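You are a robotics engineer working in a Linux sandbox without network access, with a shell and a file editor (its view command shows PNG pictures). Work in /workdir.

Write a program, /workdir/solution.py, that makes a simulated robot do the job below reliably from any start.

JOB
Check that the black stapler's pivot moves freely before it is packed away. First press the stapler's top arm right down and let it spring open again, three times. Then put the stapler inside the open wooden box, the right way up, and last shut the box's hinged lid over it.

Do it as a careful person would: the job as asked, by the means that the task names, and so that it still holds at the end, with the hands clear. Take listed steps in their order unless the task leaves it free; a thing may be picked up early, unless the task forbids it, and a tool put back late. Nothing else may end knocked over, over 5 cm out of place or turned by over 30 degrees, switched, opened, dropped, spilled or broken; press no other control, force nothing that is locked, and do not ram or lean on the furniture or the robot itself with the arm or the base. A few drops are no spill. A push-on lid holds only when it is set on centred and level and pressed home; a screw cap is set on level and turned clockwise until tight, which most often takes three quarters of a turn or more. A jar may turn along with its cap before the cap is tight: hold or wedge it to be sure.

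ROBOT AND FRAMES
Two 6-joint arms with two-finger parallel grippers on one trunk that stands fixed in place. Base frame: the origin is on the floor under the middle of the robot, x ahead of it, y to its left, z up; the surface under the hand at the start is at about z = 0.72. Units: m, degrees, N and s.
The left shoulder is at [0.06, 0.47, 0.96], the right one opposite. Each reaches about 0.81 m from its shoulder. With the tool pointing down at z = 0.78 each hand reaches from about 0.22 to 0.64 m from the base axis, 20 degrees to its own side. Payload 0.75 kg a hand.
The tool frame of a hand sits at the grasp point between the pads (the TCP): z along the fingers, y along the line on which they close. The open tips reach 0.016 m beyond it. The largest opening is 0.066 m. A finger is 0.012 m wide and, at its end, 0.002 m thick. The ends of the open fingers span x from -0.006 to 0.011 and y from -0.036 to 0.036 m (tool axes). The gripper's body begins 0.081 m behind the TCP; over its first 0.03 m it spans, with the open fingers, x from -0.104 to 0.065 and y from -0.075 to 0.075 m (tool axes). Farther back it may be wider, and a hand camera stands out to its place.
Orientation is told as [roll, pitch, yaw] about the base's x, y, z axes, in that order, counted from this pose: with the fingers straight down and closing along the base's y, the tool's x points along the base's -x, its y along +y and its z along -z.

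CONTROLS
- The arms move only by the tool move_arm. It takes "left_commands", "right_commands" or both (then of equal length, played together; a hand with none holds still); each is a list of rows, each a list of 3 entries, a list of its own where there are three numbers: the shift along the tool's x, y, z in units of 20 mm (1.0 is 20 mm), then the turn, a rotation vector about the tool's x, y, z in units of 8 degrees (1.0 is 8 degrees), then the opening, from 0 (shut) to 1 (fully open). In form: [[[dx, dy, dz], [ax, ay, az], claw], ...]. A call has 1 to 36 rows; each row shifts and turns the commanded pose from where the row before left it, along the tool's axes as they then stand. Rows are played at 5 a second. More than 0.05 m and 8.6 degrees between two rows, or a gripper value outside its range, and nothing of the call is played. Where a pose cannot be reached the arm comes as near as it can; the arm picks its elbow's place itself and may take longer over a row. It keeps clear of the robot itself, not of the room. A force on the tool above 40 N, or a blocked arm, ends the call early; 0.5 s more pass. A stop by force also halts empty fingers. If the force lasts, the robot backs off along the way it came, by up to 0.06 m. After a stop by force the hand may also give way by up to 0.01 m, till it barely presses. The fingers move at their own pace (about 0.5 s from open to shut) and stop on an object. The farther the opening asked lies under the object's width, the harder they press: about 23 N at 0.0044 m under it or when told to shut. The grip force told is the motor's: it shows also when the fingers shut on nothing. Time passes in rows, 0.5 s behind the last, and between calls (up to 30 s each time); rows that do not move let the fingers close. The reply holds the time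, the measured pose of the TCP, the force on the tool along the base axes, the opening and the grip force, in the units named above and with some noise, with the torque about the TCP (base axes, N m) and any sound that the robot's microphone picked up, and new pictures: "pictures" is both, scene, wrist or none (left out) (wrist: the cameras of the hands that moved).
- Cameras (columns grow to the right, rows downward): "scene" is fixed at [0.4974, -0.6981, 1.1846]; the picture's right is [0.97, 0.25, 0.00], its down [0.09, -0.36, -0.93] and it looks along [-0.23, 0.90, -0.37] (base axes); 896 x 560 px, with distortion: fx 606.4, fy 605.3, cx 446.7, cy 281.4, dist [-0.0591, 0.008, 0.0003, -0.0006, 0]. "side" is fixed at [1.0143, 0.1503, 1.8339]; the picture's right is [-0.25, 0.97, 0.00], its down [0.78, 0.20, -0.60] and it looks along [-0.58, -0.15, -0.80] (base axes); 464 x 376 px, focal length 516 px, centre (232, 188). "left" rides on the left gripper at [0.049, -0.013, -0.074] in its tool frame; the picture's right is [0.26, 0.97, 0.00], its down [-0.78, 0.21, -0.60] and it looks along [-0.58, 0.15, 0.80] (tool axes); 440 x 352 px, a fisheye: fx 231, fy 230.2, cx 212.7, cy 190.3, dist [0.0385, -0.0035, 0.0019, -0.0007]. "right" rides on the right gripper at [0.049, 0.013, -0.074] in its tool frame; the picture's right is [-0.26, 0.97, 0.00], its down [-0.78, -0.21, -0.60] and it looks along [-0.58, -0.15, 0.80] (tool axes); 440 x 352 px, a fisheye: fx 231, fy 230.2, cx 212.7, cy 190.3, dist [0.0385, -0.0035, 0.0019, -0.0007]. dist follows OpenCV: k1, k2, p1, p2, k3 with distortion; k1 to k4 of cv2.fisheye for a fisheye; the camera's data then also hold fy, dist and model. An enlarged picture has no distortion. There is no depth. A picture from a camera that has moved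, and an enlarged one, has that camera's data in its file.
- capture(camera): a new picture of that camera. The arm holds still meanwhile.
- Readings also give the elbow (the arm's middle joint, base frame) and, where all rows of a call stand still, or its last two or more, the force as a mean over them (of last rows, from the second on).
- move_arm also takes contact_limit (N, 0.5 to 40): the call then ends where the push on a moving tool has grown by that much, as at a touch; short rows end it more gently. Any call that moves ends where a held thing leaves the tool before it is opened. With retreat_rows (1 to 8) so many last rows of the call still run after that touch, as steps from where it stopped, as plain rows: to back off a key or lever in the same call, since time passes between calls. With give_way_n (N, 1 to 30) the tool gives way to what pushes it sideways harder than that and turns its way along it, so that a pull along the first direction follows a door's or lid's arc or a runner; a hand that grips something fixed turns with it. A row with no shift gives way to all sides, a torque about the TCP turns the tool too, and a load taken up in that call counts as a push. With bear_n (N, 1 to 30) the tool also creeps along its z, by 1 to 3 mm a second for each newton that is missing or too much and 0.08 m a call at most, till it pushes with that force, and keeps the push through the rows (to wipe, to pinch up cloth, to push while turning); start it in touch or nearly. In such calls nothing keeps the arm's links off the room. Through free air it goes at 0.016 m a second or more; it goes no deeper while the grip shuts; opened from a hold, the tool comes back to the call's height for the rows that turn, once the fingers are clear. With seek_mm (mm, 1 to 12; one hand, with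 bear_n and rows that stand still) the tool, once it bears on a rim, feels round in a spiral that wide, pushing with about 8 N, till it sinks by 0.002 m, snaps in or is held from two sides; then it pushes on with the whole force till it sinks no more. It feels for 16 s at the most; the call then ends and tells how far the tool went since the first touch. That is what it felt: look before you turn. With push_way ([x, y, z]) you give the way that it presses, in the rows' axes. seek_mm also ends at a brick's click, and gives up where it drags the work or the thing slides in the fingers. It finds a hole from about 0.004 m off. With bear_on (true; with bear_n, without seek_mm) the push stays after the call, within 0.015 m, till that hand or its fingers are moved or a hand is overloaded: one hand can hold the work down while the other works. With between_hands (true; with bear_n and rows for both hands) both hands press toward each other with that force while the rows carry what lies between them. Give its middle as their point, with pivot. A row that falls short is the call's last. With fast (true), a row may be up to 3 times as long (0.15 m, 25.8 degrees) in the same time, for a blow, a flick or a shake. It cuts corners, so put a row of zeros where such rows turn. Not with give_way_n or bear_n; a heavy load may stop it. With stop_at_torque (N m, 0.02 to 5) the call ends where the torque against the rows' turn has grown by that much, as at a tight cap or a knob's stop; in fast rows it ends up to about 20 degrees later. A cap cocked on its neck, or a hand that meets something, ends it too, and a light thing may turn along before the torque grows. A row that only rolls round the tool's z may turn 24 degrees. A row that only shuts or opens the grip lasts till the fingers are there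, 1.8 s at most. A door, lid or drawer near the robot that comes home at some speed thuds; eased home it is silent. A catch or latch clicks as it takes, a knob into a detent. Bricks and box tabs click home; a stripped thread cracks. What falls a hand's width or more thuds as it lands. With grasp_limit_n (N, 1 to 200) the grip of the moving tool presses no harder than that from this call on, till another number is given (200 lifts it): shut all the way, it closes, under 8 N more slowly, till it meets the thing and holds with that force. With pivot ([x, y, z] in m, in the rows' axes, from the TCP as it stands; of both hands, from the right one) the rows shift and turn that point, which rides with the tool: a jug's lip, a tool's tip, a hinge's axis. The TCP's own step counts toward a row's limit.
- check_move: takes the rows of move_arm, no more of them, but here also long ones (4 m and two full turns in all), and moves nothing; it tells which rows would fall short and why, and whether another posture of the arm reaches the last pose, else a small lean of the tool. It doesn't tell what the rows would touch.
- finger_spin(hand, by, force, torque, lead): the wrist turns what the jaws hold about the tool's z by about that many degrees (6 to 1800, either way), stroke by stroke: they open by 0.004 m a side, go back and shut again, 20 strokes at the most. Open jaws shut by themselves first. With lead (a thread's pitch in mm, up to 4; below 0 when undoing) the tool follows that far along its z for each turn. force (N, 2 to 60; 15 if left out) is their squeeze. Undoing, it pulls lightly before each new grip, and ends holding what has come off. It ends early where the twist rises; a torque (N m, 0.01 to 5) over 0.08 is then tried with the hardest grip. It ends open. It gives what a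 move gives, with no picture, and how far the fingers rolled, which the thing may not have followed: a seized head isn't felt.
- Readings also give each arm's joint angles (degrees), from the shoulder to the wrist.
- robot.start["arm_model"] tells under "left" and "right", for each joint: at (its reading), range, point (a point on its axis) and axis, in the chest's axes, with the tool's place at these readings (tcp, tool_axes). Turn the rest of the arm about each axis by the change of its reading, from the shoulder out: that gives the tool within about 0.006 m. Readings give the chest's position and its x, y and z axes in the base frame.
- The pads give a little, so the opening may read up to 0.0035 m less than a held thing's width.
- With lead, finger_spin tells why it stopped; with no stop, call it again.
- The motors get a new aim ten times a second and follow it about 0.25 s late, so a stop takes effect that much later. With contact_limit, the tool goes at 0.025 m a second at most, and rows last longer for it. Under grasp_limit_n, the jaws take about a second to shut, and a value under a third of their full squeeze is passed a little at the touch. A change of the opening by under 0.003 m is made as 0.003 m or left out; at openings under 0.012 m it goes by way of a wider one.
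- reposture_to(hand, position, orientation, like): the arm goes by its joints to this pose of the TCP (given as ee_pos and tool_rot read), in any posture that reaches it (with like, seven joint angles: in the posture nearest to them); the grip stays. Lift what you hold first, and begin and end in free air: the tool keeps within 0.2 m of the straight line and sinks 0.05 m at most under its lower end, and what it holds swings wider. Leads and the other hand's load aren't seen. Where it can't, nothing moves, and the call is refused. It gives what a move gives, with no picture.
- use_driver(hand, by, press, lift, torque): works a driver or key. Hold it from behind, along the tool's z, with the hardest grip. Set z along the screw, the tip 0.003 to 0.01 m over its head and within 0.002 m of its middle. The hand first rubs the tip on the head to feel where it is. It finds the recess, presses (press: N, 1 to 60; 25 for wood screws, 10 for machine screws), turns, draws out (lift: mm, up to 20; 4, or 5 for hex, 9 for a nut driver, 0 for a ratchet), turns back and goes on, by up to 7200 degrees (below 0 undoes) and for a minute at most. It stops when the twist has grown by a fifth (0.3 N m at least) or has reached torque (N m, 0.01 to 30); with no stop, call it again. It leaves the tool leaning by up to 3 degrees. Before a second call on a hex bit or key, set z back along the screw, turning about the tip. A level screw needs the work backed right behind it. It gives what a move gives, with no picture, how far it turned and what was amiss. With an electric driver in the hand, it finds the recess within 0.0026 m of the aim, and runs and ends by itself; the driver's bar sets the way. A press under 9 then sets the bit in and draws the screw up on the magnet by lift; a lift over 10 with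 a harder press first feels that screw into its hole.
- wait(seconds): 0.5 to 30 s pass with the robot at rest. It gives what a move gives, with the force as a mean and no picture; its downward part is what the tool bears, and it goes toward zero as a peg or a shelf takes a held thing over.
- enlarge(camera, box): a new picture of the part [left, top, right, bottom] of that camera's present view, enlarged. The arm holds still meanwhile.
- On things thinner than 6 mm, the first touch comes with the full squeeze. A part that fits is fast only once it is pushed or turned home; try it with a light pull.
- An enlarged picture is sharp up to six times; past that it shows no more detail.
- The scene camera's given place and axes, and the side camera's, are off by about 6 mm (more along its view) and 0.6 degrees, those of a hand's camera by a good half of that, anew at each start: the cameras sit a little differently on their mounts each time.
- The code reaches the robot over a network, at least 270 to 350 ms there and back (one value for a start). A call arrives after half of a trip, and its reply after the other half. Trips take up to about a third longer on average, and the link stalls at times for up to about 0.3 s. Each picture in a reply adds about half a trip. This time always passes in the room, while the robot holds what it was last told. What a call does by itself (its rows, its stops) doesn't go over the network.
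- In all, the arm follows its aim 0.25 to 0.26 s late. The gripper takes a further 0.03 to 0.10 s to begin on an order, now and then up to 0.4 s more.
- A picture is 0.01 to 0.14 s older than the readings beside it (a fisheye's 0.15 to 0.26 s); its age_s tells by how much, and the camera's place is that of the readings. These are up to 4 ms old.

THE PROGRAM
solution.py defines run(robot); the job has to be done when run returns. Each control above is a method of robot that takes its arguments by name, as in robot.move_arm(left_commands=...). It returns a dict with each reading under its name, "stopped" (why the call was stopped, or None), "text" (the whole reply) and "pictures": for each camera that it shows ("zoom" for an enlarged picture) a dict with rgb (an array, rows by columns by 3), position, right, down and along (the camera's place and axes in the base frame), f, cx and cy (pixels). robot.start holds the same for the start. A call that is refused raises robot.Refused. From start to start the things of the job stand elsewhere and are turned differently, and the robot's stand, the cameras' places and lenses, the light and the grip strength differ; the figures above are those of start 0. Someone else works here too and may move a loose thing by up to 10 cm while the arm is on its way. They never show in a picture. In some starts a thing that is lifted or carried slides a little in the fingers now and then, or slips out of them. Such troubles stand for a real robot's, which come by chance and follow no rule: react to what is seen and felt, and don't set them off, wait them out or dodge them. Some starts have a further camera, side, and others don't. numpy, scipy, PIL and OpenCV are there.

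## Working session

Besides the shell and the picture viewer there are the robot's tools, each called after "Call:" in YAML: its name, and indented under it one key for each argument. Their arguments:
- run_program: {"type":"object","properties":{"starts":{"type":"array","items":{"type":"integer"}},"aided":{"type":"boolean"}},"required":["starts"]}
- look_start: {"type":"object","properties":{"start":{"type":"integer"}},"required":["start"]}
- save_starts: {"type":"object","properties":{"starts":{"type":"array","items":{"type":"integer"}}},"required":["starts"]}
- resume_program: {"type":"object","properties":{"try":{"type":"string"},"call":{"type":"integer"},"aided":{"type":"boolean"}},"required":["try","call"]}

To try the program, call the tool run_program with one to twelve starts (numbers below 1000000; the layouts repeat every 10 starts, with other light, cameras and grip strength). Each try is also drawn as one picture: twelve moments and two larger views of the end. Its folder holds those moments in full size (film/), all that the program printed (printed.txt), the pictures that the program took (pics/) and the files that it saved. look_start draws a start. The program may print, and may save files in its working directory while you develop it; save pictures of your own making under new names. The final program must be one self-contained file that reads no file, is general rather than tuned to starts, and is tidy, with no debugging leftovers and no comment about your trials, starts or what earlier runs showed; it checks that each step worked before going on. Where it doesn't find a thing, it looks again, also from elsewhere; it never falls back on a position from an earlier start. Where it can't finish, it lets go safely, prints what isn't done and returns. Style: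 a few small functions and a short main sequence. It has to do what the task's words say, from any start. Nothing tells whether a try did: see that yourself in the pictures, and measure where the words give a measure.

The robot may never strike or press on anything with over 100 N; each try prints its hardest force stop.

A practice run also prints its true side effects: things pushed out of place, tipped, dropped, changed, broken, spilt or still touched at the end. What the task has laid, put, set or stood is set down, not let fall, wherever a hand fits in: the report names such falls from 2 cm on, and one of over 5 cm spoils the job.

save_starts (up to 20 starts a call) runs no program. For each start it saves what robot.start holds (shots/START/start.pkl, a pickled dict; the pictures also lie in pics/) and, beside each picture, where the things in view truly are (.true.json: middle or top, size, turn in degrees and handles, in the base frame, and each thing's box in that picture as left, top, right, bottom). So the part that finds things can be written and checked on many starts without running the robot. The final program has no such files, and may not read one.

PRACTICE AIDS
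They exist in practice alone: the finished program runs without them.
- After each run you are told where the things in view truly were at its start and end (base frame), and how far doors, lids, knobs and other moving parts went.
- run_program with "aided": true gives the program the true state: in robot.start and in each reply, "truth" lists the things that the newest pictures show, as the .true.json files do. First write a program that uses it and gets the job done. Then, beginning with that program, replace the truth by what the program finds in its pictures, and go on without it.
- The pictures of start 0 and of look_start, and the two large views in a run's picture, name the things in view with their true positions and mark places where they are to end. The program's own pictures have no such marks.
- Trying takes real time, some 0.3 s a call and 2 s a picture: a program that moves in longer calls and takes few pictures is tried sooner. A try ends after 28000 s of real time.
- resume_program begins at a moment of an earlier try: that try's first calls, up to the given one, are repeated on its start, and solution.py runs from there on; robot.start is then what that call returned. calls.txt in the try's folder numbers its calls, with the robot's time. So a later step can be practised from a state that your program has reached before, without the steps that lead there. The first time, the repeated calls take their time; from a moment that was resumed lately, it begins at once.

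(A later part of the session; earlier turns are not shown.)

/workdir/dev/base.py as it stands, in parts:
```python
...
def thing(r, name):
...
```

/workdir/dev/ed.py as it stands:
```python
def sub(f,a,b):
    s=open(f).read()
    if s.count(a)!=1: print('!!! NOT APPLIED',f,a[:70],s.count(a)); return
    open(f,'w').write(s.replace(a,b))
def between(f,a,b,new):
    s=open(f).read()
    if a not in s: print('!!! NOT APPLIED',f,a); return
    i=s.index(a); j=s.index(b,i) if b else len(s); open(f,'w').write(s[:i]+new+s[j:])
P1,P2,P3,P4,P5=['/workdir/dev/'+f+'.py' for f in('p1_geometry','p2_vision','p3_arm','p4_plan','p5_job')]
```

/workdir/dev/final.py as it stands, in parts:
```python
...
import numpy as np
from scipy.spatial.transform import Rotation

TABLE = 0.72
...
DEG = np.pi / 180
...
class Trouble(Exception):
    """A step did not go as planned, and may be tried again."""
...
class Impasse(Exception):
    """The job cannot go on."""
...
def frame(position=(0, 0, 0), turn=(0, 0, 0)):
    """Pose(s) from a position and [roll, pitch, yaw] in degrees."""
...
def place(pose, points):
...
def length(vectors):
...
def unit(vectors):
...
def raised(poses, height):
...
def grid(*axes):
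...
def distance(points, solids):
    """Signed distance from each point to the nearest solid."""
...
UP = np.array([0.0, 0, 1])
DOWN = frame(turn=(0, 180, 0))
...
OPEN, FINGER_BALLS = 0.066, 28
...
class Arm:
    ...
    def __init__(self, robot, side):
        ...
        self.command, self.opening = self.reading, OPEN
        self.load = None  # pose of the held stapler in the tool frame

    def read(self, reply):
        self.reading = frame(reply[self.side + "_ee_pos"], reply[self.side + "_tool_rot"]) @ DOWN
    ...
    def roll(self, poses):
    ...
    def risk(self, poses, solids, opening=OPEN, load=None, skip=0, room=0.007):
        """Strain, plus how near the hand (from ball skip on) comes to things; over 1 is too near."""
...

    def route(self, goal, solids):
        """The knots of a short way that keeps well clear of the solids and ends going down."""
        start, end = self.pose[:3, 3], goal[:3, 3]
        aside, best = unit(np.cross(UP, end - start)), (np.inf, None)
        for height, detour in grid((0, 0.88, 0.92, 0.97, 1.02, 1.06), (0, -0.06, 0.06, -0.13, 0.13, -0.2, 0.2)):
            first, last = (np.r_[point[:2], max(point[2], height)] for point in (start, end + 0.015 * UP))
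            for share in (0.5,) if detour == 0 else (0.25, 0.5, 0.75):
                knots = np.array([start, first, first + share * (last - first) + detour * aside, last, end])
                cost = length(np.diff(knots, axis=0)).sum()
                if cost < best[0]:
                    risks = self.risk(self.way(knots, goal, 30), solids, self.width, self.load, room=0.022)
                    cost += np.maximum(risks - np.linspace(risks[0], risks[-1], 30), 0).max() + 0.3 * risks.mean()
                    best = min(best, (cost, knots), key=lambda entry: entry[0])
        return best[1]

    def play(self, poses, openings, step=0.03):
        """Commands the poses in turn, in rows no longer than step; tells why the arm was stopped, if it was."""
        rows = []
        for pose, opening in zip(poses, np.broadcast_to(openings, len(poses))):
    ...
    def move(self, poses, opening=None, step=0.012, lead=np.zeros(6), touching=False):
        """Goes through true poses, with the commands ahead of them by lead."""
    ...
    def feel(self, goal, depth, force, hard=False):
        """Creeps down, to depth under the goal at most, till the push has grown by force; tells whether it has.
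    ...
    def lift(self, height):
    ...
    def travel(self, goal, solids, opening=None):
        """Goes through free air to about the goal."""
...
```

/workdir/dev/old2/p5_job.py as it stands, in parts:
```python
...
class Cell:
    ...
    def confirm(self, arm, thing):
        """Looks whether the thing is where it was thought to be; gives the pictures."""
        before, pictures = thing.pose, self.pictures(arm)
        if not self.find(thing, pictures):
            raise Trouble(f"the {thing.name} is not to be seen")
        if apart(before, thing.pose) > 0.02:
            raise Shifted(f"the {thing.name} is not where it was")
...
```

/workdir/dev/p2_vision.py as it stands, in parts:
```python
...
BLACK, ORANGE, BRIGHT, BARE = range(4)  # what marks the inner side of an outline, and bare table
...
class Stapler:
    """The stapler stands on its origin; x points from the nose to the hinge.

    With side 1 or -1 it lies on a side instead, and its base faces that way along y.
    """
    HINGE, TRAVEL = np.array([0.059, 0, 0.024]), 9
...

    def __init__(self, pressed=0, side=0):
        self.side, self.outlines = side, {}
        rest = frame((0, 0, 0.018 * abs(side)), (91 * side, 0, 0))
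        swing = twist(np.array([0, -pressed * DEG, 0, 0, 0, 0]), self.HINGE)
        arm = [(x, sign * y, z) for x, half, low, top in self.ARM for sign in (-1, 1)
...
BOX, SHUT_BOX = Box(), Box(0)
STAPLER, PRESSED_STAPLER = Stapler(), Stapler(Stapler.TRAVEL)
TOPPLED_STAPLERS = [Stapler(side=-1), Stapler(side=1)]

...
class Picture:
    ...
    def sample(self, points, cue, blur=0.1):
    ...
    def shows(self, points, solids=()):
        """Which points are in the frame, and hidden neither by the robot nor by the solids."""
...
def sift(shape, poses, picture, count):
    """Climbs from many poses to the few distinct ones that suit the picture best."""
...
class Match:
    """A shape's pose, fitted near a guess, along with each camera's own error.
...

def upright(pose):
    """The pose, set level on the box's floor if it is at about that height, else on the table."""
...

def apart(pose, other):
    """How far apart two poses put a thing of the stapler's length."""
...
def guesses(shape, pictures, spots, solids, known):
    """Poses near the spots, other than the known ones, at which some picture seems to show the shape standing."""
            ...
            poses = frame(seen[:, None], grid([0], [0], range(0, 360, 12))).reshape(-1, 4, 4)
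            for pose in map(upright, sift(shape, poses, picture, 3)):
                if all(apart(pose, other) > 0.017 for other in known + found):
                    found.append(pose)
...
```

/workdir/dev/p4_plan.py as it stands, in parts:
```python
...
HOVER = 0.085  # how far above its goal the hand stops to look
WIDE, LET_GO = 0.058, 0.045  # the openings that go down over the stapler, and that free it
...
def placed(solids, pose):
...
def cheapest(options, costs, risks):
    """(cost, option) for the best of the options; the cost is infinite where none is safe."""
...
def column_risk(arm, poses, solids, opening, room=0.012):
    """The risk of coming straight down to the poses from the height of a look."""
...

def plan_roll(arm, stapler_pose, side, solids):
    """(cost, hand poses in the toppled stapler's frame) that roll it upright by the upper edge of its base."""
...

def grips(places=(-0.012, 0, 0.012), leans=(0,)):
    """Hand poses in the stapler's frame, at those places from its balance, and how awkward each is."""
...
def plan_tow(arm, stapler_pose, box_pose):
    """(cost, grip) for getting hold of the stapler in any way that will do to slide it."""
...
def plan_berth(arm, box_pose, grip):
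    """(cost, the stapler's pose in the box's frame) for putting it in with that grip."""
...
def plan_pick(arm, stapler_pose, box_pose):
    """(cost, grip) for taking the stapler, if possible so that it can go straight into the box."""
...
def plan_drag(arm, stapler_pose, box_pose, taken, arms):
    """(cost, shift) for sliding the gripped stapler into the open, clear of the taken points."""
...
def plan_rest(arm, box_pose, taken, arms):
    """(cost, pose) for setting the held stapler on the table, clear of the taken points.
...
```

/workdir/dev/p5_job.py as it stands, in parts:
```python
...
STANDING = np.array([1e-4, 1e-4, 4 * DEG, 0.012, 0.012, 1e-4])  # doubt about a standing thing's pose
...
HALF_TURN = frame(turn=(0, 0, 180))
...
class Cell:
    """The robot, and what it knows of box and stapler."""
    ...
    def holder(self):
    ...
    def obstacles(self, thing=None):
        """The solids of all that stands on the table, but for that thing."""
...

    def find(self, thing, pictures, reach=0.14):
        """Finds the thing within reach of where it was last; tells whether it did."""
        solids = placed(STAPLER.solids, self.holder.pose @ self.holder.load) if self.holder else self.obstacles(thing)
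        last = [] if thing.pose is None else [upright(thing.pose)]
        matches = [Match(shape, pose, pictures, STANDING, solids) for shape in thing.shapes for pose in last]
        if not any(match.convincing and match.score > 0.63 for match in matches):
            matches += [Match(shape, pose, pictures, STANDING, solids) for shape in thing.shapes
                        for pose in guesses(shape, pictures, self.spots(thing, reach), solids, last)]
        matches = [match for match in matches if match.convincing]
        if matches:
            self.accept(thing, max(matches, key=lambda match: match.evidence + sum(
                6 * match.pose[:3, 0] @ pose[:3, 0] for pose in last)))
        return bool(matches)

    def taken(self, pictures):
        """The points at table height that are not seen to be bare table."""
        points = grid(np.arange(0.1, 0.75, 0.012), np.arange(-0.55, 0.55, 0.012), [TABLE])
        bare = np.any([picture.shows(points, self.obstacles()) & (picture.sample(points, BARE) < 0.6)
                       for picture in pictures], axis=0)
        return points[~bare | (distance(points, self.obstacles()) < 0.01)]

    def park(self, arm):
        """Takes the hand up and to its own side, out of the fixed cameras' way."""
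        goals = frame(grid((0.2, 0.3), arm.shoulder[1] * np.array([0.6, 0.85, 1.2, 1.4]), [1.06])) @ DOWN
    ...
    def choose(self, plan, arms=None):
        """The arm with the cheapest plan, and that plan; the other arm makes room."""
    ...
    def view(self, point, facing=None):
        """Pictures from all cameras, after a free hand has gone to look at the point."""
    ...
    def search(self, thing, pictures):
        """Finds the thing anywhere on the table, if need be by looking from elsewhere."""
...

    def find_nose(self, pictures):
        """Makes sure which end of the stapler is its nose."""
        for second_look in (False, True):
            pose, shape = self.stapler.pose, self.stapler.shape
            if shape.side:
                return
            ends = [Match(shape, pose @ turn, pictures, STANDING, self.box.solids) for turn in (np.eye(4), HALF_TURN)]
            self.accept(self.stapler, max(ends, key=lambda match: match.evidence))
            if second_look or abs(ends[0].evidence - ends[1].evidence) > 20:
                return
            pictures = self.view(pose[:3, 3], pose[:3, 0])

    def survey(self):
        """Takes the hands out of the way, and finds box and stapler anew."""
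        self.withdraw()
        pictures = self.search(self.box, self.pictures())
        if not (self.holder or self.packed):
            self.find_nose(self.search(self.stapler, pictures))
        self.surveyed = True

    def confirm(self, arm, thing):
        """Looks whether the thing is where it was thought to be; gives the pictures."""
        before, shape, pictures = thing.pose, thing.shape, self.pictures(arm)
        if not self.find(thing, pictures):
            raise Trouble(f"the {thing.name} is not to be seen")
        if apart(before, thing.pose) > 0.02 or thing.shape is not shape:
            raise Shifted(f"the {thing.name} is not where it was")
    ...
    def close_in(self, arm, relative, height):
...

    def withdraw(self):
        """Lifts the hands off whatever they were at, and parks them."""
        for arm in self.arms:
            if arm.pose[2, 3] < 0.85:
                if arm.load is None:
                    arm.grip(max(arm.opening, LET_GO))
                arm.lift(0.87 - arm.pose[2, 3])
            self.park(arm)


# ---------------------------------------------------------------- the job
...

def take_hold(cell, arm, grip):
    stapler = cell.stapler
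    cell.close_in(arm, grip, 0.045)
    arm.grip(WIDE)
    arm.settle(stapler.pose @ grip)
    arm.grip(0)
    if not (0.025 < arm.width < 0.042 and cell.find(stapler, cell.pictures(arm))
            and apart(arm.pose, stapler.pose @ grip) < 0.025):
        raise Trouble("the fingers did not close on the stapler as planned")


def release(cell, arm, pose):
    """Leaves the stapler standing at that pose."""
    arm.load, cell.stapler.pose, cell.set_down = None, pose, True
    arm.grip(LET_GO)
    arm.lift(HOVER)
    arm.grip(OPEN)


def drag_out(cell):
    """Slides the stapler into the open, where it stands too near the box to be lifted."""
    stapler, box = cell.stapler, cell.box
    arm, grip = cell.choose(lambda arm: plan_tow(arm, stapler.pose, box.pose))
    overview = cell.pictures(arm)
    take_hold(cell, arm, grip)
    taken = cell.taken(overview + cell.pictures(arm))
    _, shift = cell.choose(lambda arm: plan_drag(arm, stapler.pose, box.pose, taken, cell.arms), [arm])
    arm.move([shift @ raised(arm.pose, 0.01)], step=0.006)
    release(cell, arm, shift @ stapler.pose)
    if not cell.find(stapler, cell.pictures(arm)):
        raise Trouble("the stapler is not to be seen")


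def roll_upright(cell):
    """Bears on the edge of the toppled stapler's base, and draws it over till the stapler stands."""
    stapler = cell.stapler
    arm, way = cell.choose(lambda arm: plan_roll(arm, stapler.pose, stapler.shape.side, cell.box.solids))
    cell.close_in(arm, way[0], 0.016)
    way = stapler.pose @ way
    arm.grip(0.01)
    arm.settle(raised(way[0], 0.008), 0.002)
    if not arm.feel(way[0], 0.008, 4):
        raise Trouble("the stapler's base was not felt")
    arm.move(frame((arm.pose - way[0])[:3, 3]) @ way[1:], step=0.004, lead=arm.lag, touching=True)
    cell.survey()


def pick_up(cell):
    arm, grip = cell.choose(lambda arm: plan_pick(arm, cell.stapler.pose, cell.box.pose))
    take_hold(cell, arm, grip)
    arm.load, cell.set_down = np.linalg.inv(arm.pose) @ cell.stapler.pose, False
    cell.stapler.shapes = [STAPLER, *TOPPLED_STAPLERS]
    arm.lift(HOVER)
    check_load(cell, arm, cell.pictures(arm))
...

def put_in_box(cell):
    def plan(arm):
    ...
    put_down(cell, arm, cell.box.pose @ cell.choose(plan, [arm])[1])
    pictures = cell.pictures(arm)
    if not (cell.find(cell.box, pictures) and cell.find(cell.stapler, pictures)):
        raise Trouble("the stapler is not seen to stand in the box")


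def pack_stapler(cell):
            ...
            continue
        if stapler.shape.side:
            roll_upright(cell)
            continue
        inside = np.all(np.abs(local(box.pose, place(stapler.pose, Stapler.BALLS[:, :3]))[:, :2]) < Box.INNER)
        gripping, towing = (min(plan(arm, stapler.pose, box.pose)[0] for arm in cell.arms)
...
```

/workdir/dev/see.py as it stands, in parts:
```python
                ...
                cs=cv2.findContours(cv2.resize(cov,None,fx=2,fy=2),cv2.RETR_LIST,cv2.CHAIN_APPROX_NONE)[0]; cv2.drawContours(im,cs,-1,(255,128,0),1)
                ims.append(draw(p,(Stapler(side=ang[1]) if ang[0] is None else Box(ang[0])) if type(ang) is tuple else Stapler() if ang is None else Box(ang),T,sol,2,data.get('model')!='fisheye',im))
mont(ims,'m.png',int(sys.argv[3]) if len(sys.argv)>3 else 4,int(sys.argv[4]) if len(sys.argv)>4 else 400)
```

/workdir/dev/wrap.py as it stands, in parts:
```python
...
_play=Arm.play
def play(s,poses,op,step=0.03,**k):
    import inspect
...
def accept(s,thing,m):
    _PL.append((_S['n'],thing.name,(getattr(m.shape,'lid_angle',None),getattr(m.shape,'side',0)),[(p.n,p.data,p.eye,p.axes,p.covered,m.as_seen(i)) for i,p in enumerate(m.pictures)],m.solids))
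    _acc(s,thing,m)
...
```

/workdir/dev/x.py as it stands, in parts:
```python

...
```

```bash
cd /workdir; export OMP_NUM_THREADS=1; python3 - <<'E'
exec(open('dev/ed.py').read())
sub(P1,"from scipy.spatial.transform import Rotation","from scipy.spatial import ConvexHull\nfrom scipy.spatial.transform import Rotation")
sub(P2,'''    With side 1 or -1 it lies on a side instead, and its base faces that way along y.
''','''    With a roll of -90, 90 or 180 degrees it lies on a side or on its back instead.
''')
sub(P2,'''    def __init__(self, pressed=0, side=0):
        self.side, self.outlines = side, {}
        rest = frame((0, 0, 0.018 * abs(side)), (91 * side, 0, 0))
''','''    def __init__(self, pressed=0, roll=0):
        self.roll, self.outlines = roll, {}
        rest = (frame((0.008, 0, 0.0565), (180, 11, 0)) if roll == 180
                else frame((0, 0.028 * np.sign(roll), 0.018 * bool(roll)), (roll, 0, 0)))
''')
sub(P2,"TOPPLED_STAPLERS = [Stapler(side=-1), Stapler(side=1)]","TOPPLED_STAPLERS = [Stapler(roll=roll) for roll in (-90, 90, 180)]")
between(P2,'def upright(','def apart(','''def upright(pose, spots):
    """The pose, set level at the height of the nearest spot."""
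    height = spots[length((spots - pose[:3, 3])[:, :2]).argmin(), 2]
    return frame((*pose[:2, 3], height), (0, 0, np.arctan2(pose[1, 0], pose[0, 0]) / DEG))


''')
sub(P2,"            for pose in map(upright, sift(shape, poses, picture, 3)):\n","            for pose in (upright(pose, spots) for pose in sift(shape, poses, picture, 3)):\n")
between(P4,"def plan_roll(","def grips(",'''def plan_roll(arm, stapler_pose, roll, solids):
    """(cost, hand poses in the toppled stapler's frame) that bear on its base and roll it on by a quarter turn."""
    sides, edge, height, tipping = ((-1, 1), 0.007, 0.055, 35) if roll == 180 else ([np.sign(roll)], 0.028, 0.037, 60)
    side, lean, pitch, flip = grid(sides, range(-10, 41, 10), range(-30, 31, 10), (-90, 90)).T
    arc = place(frame((Stapler.BALANCE, edge, 0), np.outer(np.linspace(0, -tipping, 5), (1, 0, 0))),
                np.array([[0, -0.004, height]]))[:, 0]
    tips = np.vstack([arc, arc[-1] + (0, 0.045, 0)]) * np.column_stack([side ** 2, side, side ** 2])[:, None]
    hands = frame(turn=np.column_stack([-side * lean, pitch, 0 * lean])) @ frame(turn=np.outer(flip, UP)) @ DOWN
    poses = frame(tips) @ (hands @ frame((-0.002, 0, -0.016)))[:, None]
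    risks = np.maximum(column_risk(arm, stapler_pose @ poses[:, 0], solids, OPEN),
                       column_risk(arm, stapler_pose @ poses[:, -1], solids, 0.01))
    return cheapest(poses, 0.3 * ((lean - 10) / 20) ** 2 + 0.2 * (pitch / 30) ** 2, risks)


''')
# route
sub(P3,"        self.load = None  # pose of the held stapler in the tool frame\n","        self.load = None  # pose of the held stapler in the tool frame\n        self.edges = None  # rows of outward normal and offset, of the table as far as it was seen\n")
between(P3,"    def route(","    def play(",'''    def route(self, goal, solids):
        """The knots of a short way that keeps well clear of the solids; a load stays low and over the table."""
        start, end = self.pose[:3, 3], goal[:3, 3]
        aside, best = unit(np.cross(UP, end - start)), (np.inf, None)
        for height, detour in grid((0, 0.88, 0.92, 0.97, 1.02, 1.06), (0, -0.05, 0.05, -0.09, 0.09, -0.14, 0.14, -0.2, 0.2)):
            first, last = (np.r_[point[:2], max(point[2], height)] for point in (start, end + 0.015 * UP))
            for share in (0.5,) if detour == 0 else (0.25, 0.5, 0.75):
                knots = np.array([start, first, first + share * (last - first) + detour * aside, last, end])
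                cost = length(np.diff(knots, axis=0)).sum()
                if self.load is not None:
                    cost += 3 * last[2] + 12 * max((self.edges @ np.r_[knots[2, :2], 1]).max() + 0.05, 0)
                if cost < best[0]:
                    risks = self.risk(self.way(knots, goal, 30), solids, self.width, self.load, room=0.022)
                    cost += np.maximum(risks - np.linspace(risks[0], risks[-1], 30), 0).max() + 0.3 * risks.mean()
                    best = min(best, (cost, knots), key=lambda entry: entry[0])
        return best[1]

''')
between(P5,"    def find(self, thing","    def park(",'''    def find(self, thing, pictures, reach=0.14):
        """Finds the thing within reach of where it was last; tells whether it did."""
        solids = placed(STAPLER.solids, self.holder.pose @ self.holder.load) if self.holder else self.obstacles(thing)
        spots = self.spots(thing, reach)
        last = [] if thing.pose is None else [upright(thing.pose, spots)]
        matches = [Match(shape, pose, pictures, STANDING, solids) for shape in thing.shapes for pose in last]
        if not any(match.convincing and match.score > 0.63 for match in matches):
            matches += [Match(shape, pose, pictures, STANDING, solids) for shape in thing.shapes
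                        for pose in guesses(shape, pictures, spots, solids, last)]
        matches = [match for match in matches if match.convincing]
        if matches:
            self.accept(thing, max(matches, key=lambda match: match.evidence + sum(
                6 * match.pose[:3, 0] @ pose[:3, 0] for pose in last)))
        return bool(matches)

    def scan(self, pictures):
        """Points at table height: those seen to be bare table, and the others."""
        points = grid(np.arange(0.1, 0.75, 0.012), np.arange(-0.55, 0.55, 0.012), [TABLE])
        bare = np.any([picture.shows(points, self.obstacles()) & (picture.sample(points, BARE) < 0.6)
                       for picture in pictures], axis=0) & (distance(points, self.obstacles()) > 0.01)
        return points[bare], points[~bare]

''')
between(P5,"    def find_nose(","    def confirm(",'''    def find_nose(self, pictures):
        """Makes sure which end of the stapler is its nose, and which way up it is."""
        stapler = self.stapler
        for second_look in (False, True):
            matches = [Match(shape, stapler.pose @ turn, pictures, STANDING, self.box.solids)
                       for shape in stapler.shapes for turn in (np.eye(4), HALF_TURN)]
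            merits = [match.evidence + 10 * (match.shape is STAPLER) for match in matches]
            self.accept(stapler, matches[np.argmax(merits)])
            if second_look or np.diff(sorted(merits))[-1] > 20:
                return
            pictures = self.view(stapler.pose[:3, 3], stapler.pose[:3, 0])

    def survey(self):
        """Takes the hands out of the way, and finds box and stapler anew."""
        self.withdraw()
        pictures = self.search(self.box, self.pictures(*filter(None, [self.holder])))
        if not (self.holder or self.packed):
            self.stapler.shapes = [STAPLER] + TOPPLED_STAPLERS * (self.stapler.pose is not None)
            self.find_nose(self.search(self.stapler, pictures))
            self.stapler.shapes = [self.stapler.shape]
        self.surveyed = True

''')
sub(P5,"        if apart(before, thing.pose) > 0.02 or thing.shape is not shape:","        if apart(before, thing.pose) > 0.02:")
sub(P5,"        before, shape, pictures = thing.pose, thing.shape, self.pictures(arm)","        before, pictures = thing.pose, self.pictures(arm)")
sub(P5,'''        if stapler.shape.side:
            roll_upright(cell)
            continue
''','')
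sub(P5,"    cell.stapler.shapes = [STAPLER, *TOPPLED_STAPLERS]\n","")
between(P5,"    def withdraw(","\n\n# -----",'''    def withdraw(self):
        """Lifts the hands off whatever they were at, and parks the empty ones."""
        for arm in self.arms:
            if arm.pose[2, 3] < 0.85:
                if arm.load is None:
                    arm.grip(max(arm.opening, LET_GO))
                arm.lift(0.87 - arm.pose[2, 3])
            if arm.load is None:
                self.park(arm)
''')
between(P5,"def release(","def put_in_box",'''def release(cell, arm, pose):
    """Leaves the stapler at that pose, and looks whether it stands."""
    arm.load, cell.stapler.pose, cell.set_down = None, pose, True
    arm.grip(LET_GO)
    arm.lift(HOVER)
    arm.grip(OPEN)
    pictures = cell.pictures(arm)
    if not (cell.find(cell.box, pictures) and cell.find(cell.stapler, pictures)):
        raise Trouble("the stapler is not seen to stand where it was put")


def drag_out(cell):
    """Slides the stapler into the open, where it stands too near the box to be lifted."""
    stapler, box = cell.stapler, cell.box
    arm, grip = cell.choose(lambda arm: plan_tow(arm, stapler.pose, box.pose))
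    overview = cell.pictures(arm)
    _, taken = cell.scan(overview + take_hold(cell, arm, grip))
    _, shift = cell.choose(lambda arm: plan_drag(arm, stapler.pose, box.pose, taken, cell.arms), [arm])
    arm.move([shift @ raised(arm.pose, 0.01)], step=0.006)
    release(cell, arm, shift @ stapler.pose)


def stand_up(cell):
    """If the stapler has toppled, bears on its base and draws it over till it stands."""
    stapler = cell.stapler
    for _ in range(6):
        if stapler.shape is STAPLER:
            return
        arm, way = cell.choose(lambda arm: plan_roll(arm, stapler.pose, stapler.shape.roll, cell.box.solids))
        cell.close_in(arm, way[0], 0.016)
        way = stapler.pose @ way
        arm.grip(0.01)
        arm.settle(raised(way[0], 0.008), 0.002)
        if arm.feel(way[0], 0.008, 4):
            arm.move(frame((arm.pose - way[0])[:3, 3]) @ way[1:], step=0.004, lead=arm.lag, touching=True)
        cell.survey()
    raise Impasse("the stapler cannot be stood up")


def pick_up(cell):
    arm, grip = cell.choose(lambda arm: plan_pick(arm, cell.stapler.pose, cell.box.pose))
    overview = cell.pictures(arm)
    bare, _ = cell.scan(overview + take_hold(cell, arm, grip))
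    arm.edges = ConvexHull(np.vstack([bare, cell.box.pose[:3, 3], arm.pose[:3, 3], arm.shoulder])[:, :2]).equations
    arm.load, cell.set_down = np.linalg.inv(arm.pose) @ cell.stapler.pose, False
    arm.lift(HOVER)
    check_load(cell, arm, cell.pictures(arm))


def put_down(cell, arm, target):
    """Lowers the held stapler till it stands at the target, without squeezing it shut, and lets go."""
    goal = target @ np.linalg.inv(arm.load)
    arm.settle(raised(goal, HOVER - 0.01), 0.004)
    arm.settle(raised(goal, 0.02))
    arm.feel(goal, 0.002, 3.5)
    release(cell, arm, target)


def put_on_table(cell):
    _, taken = cell.scan(cell.pictures(cell.holder))
    arm, spot = cell.choose(lambda arm: plan_rest(arm, cell.box.pose, taken, cell.arms), [cell.holder])
    arm.travel(raised(spot @ np.linalg.inv(arm.load), HOVER), cell.obstacles())
    check_load(cell, arm, cell.pictures(arm))
    put_down(cell, arm, spot)
    cell.survey()
    stand_up(cell)


''')
sub(P5,", arm.pose[:3, 3], arm.shoulder])[:, :2]).equations",", *place(cell.stapler.pose, Stapler.BALLS[:, :3])])[:, :2]).equations")
sub(P5,'''    pictures = cell.pictures(arm)
    if not (cell.find(cell.box, pictures) and cell.find(cell.stapler, pictures)):
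        raise Trouble("the stapler is not seen to stand in the box")
''','')
between(P5,"def take_hold(","def release(",'''def take_hold(cell, arm, grip):
    """Shuts the fingers on the stapler; gives the pictures that show them there."""
    stapler = cell.stapler
    cell.close_in(arm, grip, 0.045)
    arm.grip(WIDE)
    arm.settle(stapler.pose @ grip)
    arm.grip(0)
    pictures = cell.pictures(arm)
    if not (0.025 < arm.width < 0.042 and cell.find(stapler, pictures) and apart(arm.pose, stapler.pose @ grip) < 0.025):
        raise Trouble("the fingers did not close on the stapler as planned")
    return pictures


''')
sub(P5,"                cell.survey()\n            step(cell)","                cell.survey()\n            stand_up(cell)\n            step(cell)")
s=open('/workdir/dev/wrap.py').read()
s=s.replace("getattr(m.shape,'side',0)","getattr(m.shape,'roll',0)"); open('/workdir/dev/wrap.py','w').write(s)
s=open('/workdir/dev/see.py').read()
s=s.replace("Stapler(side=ang[1])","Stapler(roll=ang[1])"); open('/workdir/dev/see.py','w').write(s)
E
cat > dev/x_side.py <<'E'

_ci2=Cell.__init__
def _cinit2(s,r):
    _ci2(s,r); s.presses=3; s.fixed=[]; s.robot.start['pictures']={}
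    for c in ('scene','side'):
        try: s.robot.start['pictures'][c]=r.capture(camera=c)['pictures'][c]; s.fixed.append(c)
        except r.Refused: pass
    s.stapler.pose=frame((.33,.19,.85)); s.set_down=False
Cell.__init__=_cinit2
E
cat > dev/t22.py <<'E'
__name__='x'; exec(open('/workdir/dev/t17.py').read())
for s in range(10):
    S,X=LAY[s,'stapler'],LAY[s,'block box']
    r=pickle.load(open(f'shots/{s}/start.pkl','rb')); cell=cell_of(r); cell.box.pose,cell.stapler.pose=X,S
    bare,_=cell.scan([cell.picture(c) for c in r['pictures']])
    a,c,g=best(lambda a:plan_pick(a,S,X)); cb,b=plan_berth(a,X,g)
    a.edges=ConvexHull(np.vstack([bare,X[:3,3],S[:3,3]])[:,:2]).equations
    keep=a.reading; a.reading=raised(S@g,.08); a.width=.034; a.load=np.linalg.inv(g); goal=raised(X@b@g,HOVER); sol=placed(BOX.solids,X)
    t0=time.time(); k=a.route(goal,sol); W=a.way(k,goal,24)
    print(s,a.side,'z',W[:,2,3].max().round(2),k[:,:2].round(2).tolist()[1:4],'edge',(np.c_[k[1:4,:2],np.ones(3)]@a.edges.T).max(1).round(2),'turn',np.ptp(a.roll(W)).round(),'len',length(np.diff(k,axis=0)).sum().round(2),'risk',a.risk(W,sol,.034,a.load).round(2).max(),round(time.time()-t0,1))
    a.reading=keep; a.load=None; a.width=OPEN
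E
python3 dev/t22.py; cat dev/x_squeeze.py dev/x_side.py > dev/x.py; sh dev/build.sh x.py; grep -n "" runs/024_start49/calls.txt | sed -n 200,208p
python3 - <<'E'
exec(open('/workdir/dev/vt.py').read())
for s in TOPPLED_STAPLERS: P=np.vstack(s.parts); print(s.roll,P.min(0),P.max(0),s.solids[0][0][:3,3])
E
```

```text
0 right z 1.02 [[0.33, 0.08], [0.43, 0.04], [0.53, -0.01]] edge [-0.18 -0.23 -0.22] turn 44.0 len 0.56 risk 0.31 0.6
1 left z 0.88 [[0.29, 0.27], [0.39, 0.19], [0.49, 0.11]] edge [-0.13 -0.23 -0.26] turn 83.0 len 0.31 risk 0.04 0.1
2 right z 0.92 [[0.27, -0.09], [0.28, -0.17], [0.29, -0.26]] edge [-0.12 -0.13 -0.15] turn 285.0 len 0.32 risk 0.05 0.2
3 left z 0.88 [[0.3, 0.19], [0.45, -0.08], [0.59, 0.09]] edge [-0.17 -0.17 -0.16] turn 198.0 len 0.54 risk 0.3 0.2
4 left z 0.87 [[0.24, 0.24], [0.29, -0.06], [0.48, 0.04]] edge [-0.12 -0.07 -0.27] turn 182.0 len 0.54 risk 0.81 0.3
5 left z 0.88 [[0.31, 0.18], [0.31, 0.01], [0.47, -0.06]] edge [-0.14 -0.08 -0.16] turn 73.0 len 0.39 risk 0.46 0.2
6 right z 1.02 [[0.36, 0.12], [0.46, 0.02], [0.55, -0.08]] edge [-0.24 -0.29 -0.19] turn 24.0 len 0.62 risk 0.58 0.6
7 left z 0.97 [[0.36, 0.12], [0.25, 0.02], [0.43, -0.03]] edge [-0.22 -0.08 -0.19] turn 88.0 len 0.57 risk 0.05 0.4
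8 left z 0.88 [[0.29, 0.15], [0.38, 0.08], [0.47, 0.01]] edge [-0.15 -0.19 -0.22] turn 104.0 len 0.29 risk 0.07 0.1
9 left z 0.87 [[0.34, 0.13], [0.27, -0.0], [0.48, -0.02]] edge [-0.18 -0.04 -0.18] turn 44.0 len 0.37 risk 0.58 0.4
1221 final.py
200:200 308.5 s move_arm
201:201 308.9 s capture
202:202 309.4 s capture
203:203 317.8 s move_arm
204:204 321.0 s move_arm
205:205 321.4 s capture
206:206 322.0 s capture
207:207 349.2 s capture
208:208 349.7 s capture
-90 [-0.074  -0.027   0.0002] [0.074  0.031  0.0358] [0.     0.0015 0.018 ]
90 [-0.074  -0.031   0.0002] [0.074  0.027  0.0358] [ 0.     -0.0015  0.018 ]
180 [-0.0685 -0.0178 -0.0003] [0.0804 0.0178 0.0696] [ 0.0024 -0.      0.0275]
```

```bash
cd /workdir; export OMP_NUM_THREADS=1; cat > dev/t27.py <<'E'
__name__='x'; exec(open('/workdir/dev/t17.py').read())
ims=[]
for s in map(int,sys.argv[1:]):
    S,X=LAY[s%10,'stapler'],LAY[s%10,'block box']
    r=pickle.load(open(f'shots/{s}/start.pkl','rb')); cell=cell_of(r); cell.box.pose,cell.stapler.pose=X,S
    bare,_=cell.scan([cell.picture(c) for c in r['pictures']])
    im=np.zeros((330,200,3),np.uint8); px=lambda p:(int((p[0]-.09)*300),int((.55-p[1])*300))
    for p in bare: cv2.circle(im,px(p),1,(0,200,255),-1)
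    for i in ConvexHull(bare[:,:2]).simplices: cv2.line(im,px(bare[i[0]]),px(bare[i[1]]),(0,255,0),1)
    cv2.polylines(im,[np.array([px(p) for p in place(X,np.array([[.07,.104,0],[.07,-.104,0],[-.07,-.104,0],[-.07,.104,0]]))])],True,(255,255,255))
    cv2.line(im,*[px(p) for p in place(S,np.array([[.07,0,0],[-.07,0,0]]))],(255,0,255),4)
    cv2.putText(im,str(s),(3,320),0,.6,(255,255,255),1); ims.append(im)
cv2.imwrite('m.png',np.vstack([np.hstack(ims[:len(ims)//2]),np.hstack(ims[len(ims)//2:])]))
E
python3 dev/t27.py 0 1 2 3 4 5 6 7 8 9 14 15 19 20
```

```text
(no output)
```

View /workdir/m.png

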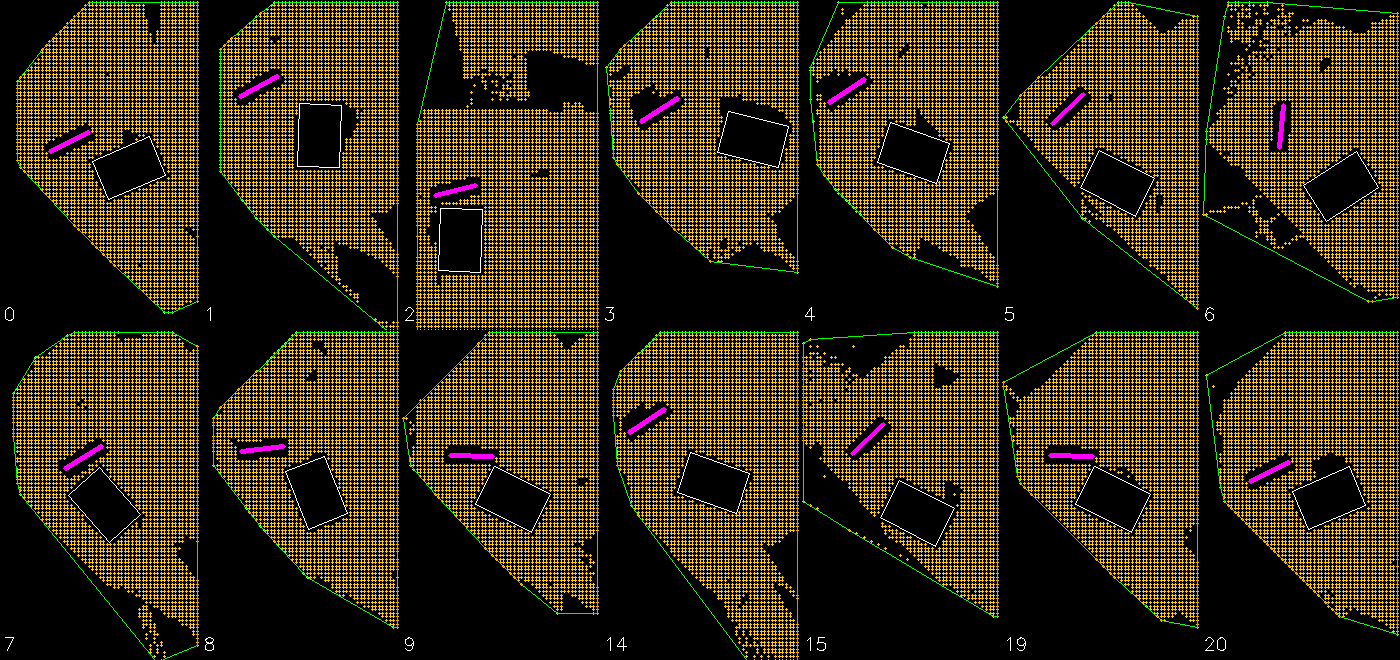

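```bash
cd /workdir; ls dev; wc -l dev/p*.py; cat dev/build.sh; cat dev/p1*.py
```

```text
bad.pkl
base.py
build.sh
e1.py
e2.py
e3.py
ed.py
final.py
lg.sh
log.txt
mont.py
old1
old2
p1_geometry.py
p2_vision.py
p3_arm.py
p4_plan.py
p5_job.py
see.py
shape.py
shape2.py
sum.sh
t1.py
t10.py
t11.py
t12.py
t13.py
t14.py
t15.py
t16.py
t17.py
t18.py
t19.py
t2.py
t20.py
t21.py
t22.py
t23.py
t24.py
t25.py
t26.py
t27.py
t3.py
t4.py
t5.py
t6.py
t7.py
t8.py
t9.py
vt.py
wrap.py
x.py
x_com.py
x_hang.py
x_noside.py
x_side.py
x_skip.py
x_squeeze.py
zs.py
  134 dev/p1_geometry.py
  325 dev/p2_vision.py
  193 dev/p3_arm.py
  182 dev/p4_plan.py
  387 dev/p5_job.py
 1221 total
cd /workdir/dev; cat p1_geometry.py p2_vision.py p3_arm.py p4_plan.py p5_job.py > final.py
if [ "$1" = final ]; then cp final.py ../solution.py; else cat final.py wrap.py $1 > ../solution.py; fi
python3 -c "exec(open('/workdir/solution.py').read())"; wc -l final.py
"""Work the stapler's arm three times, put the stapler in the box and shut the lid.

Stapler and box are found by matching their outlines to the pictures. Every look
through a hand camera also tells how far that hand truly is from its readings,
and the next moves are corrected by it. Poses are 4x4 matrices in the base frame.
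"""
import contextlib
import itertools

import cv2
import numpy as np
from scipy.spatial import ConvexHull
from scipy.spatial.transform import Rotation

TABLE = 0.72
CLUTTER = TABLE + 0.05  # other things on the table stay under this height
DEG = np.pi / 180
RANDOM = np.random.default_rng(0)


class Trouble(Exception):
    """A step did not go as planned, and may be tried again."""


class Shifted(Trouble):
    """A thing was found elsewhere than expected."""


class Impasse(Exception):
    """The job cannot go on."""


# ---------------------------------------------------------------- geometry

def frame(position=(0, 0, 0), turn=(0, 0, 0)):
    """Pose(s) from a position and [roll, pitch, yaw] in degrees."""
    position, turn = np.broadcast_arrays(np.asarray(position, float), np.asarray(turn, float))
    pose = np.tile(np.eye(4), position.shape[:-1] + (1, 1))
    rotation = Rotation.from_euler("xyz", turn.reshape(-1, 3).copy(), degrees=True)
    pose[..., :3, :3] = rotation.as_matrix().reshape(position.shape + (3,))
    pose[..., :3, 3] = position
    return pose


def twist(motion, centre):
    """Pose(s) that turn by motion[:3] about centre and shift by motion[3:]."""
    pose = np.tile(np.eye(4), motion.shape[:-1] + (1, 1))
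    pose[..., :3, :3] = Rotation.from_rotvec(motion[..., :3].reshape(-1, 3)).as_matrix().reshape(pose[..., :3, :3].shape)
    pose[..., :3, 3] = centre - (pose[..., :3, :3] @ centre[..., None])[..., 0] + motion[..., 3:]
    return pose


def untwist(pose, centre):
    return np.r_[Rotation.from_matrix(pose[:3, :3]).as_rotvec(), place(pose, centre[None])[0] - centre]


def place(pose, points):
    return points @ pose[..., :3, :3].swapaxes(-1, -2) + pose[..., None, :3, 3]


def local(pose, points):
    return (points - pose[..., None, :3, 3]) @ pose[..., :3, :3]


def length(vectors):
    return np.linalg.norm(vectors, axis=-1)


def unit(vectors):
    return vectors / (length(vectors)[..., None] + 1e-12)


def angle(first, second):
    return np.arccos(np.clip(np.sum(first * second, axis=-1), -1, 1)) / DEG


def raised(poses, height):
    return frame((0, 0, height)) @ poses


def grid(*axes):
    return np.array(list(itertools.product(*axes)), float)


def cuboid(low, high, pose=np.eye(4)):
    """A solid, as the pose of its middle and its half sizes."""
    low, high = np.array(low), np.array(high)
    return pose @ frame((low + high) / 2), (high - low) / 2


def hidden(points, eye, solids):
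    """Which points lie behind one of the solids, seen from eye."""
    result = np.zeros(len(points), bool)
    for pose, half in solids:
        start, core = local(pose, points), half - 0.0007
        ray = local(pose, eye[None]) - start + 1e-9
        a, b = (-core - start) / ray, (core - start) / ray
        enter, leave = np.minimum(a, b).max(1), np.maximum(a, b).min(1)
        result |= (enter < leave) & (leave > 0) & (enter < 1)
    return result


def distance(points, solids):
    """Signed distance from each point to the nearest solid."""
    nearest = np.ones(points.shape[:-1])
    for pose, half in solids:
        gap = np.abs(local(pose, points)) - half
        outside = np.linalg.norm(np.maximum(gap, 0), axis=-1)
        nearest = np.minimum(nearest, outside + np.minimum(gap.max(-1), 0))
    return nearest


UP = np.array([0.0, 0, 1])
DOWN = frame(turn=(0, 180, 0))
SHELF = cuboid((-0.22, -0.62, 0.78), (0.168, 0.62, 0.833))
HAND_EYE = np.array([(0.049, 0, -0.074)])
OPEN, FINGER_BALLS = 0.066, 28


def hand_balls(opening):
    """Balls (x, y, z, radius) that fill the hand, in its tool frame; the fingers come first."""
    balls = []
    for side, depth in itertools.product((-1, 1), (0, 0.008, 0.018, 0.03, 0.044, 0.058, 0.072)):
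        radius = min(0.002 + 0.17 * depth, 0.011)
        spread = np.interp(depth, (0, 0.058, 0.072), (0.004, 0.018, 0.012))
        y = side * (opening / 2 + 0.08 * depth + radius)
        balls += [(0.002 - 0.05 * depth + x, y, 0.015 - depth, radius) for x in (-spread, spread)]
    balls += [(x, y, -0.08, 0.017) for x in (-0.016, 0.012) for y in np.linspace(-0.06, 0.06, 7)]
    balls += [(0.052, y, -0.078, 0.014) for y in (-0.012, 0.012)]
    balls += [(-0.094, 0, -0.118, 0.03), (-0.05, 0, -0.125, 0.02)]
    balls += [(0, 0, z, 0.035) for z in (-0.115, -0.155, -0.2)]
    return np.array(balls)
```

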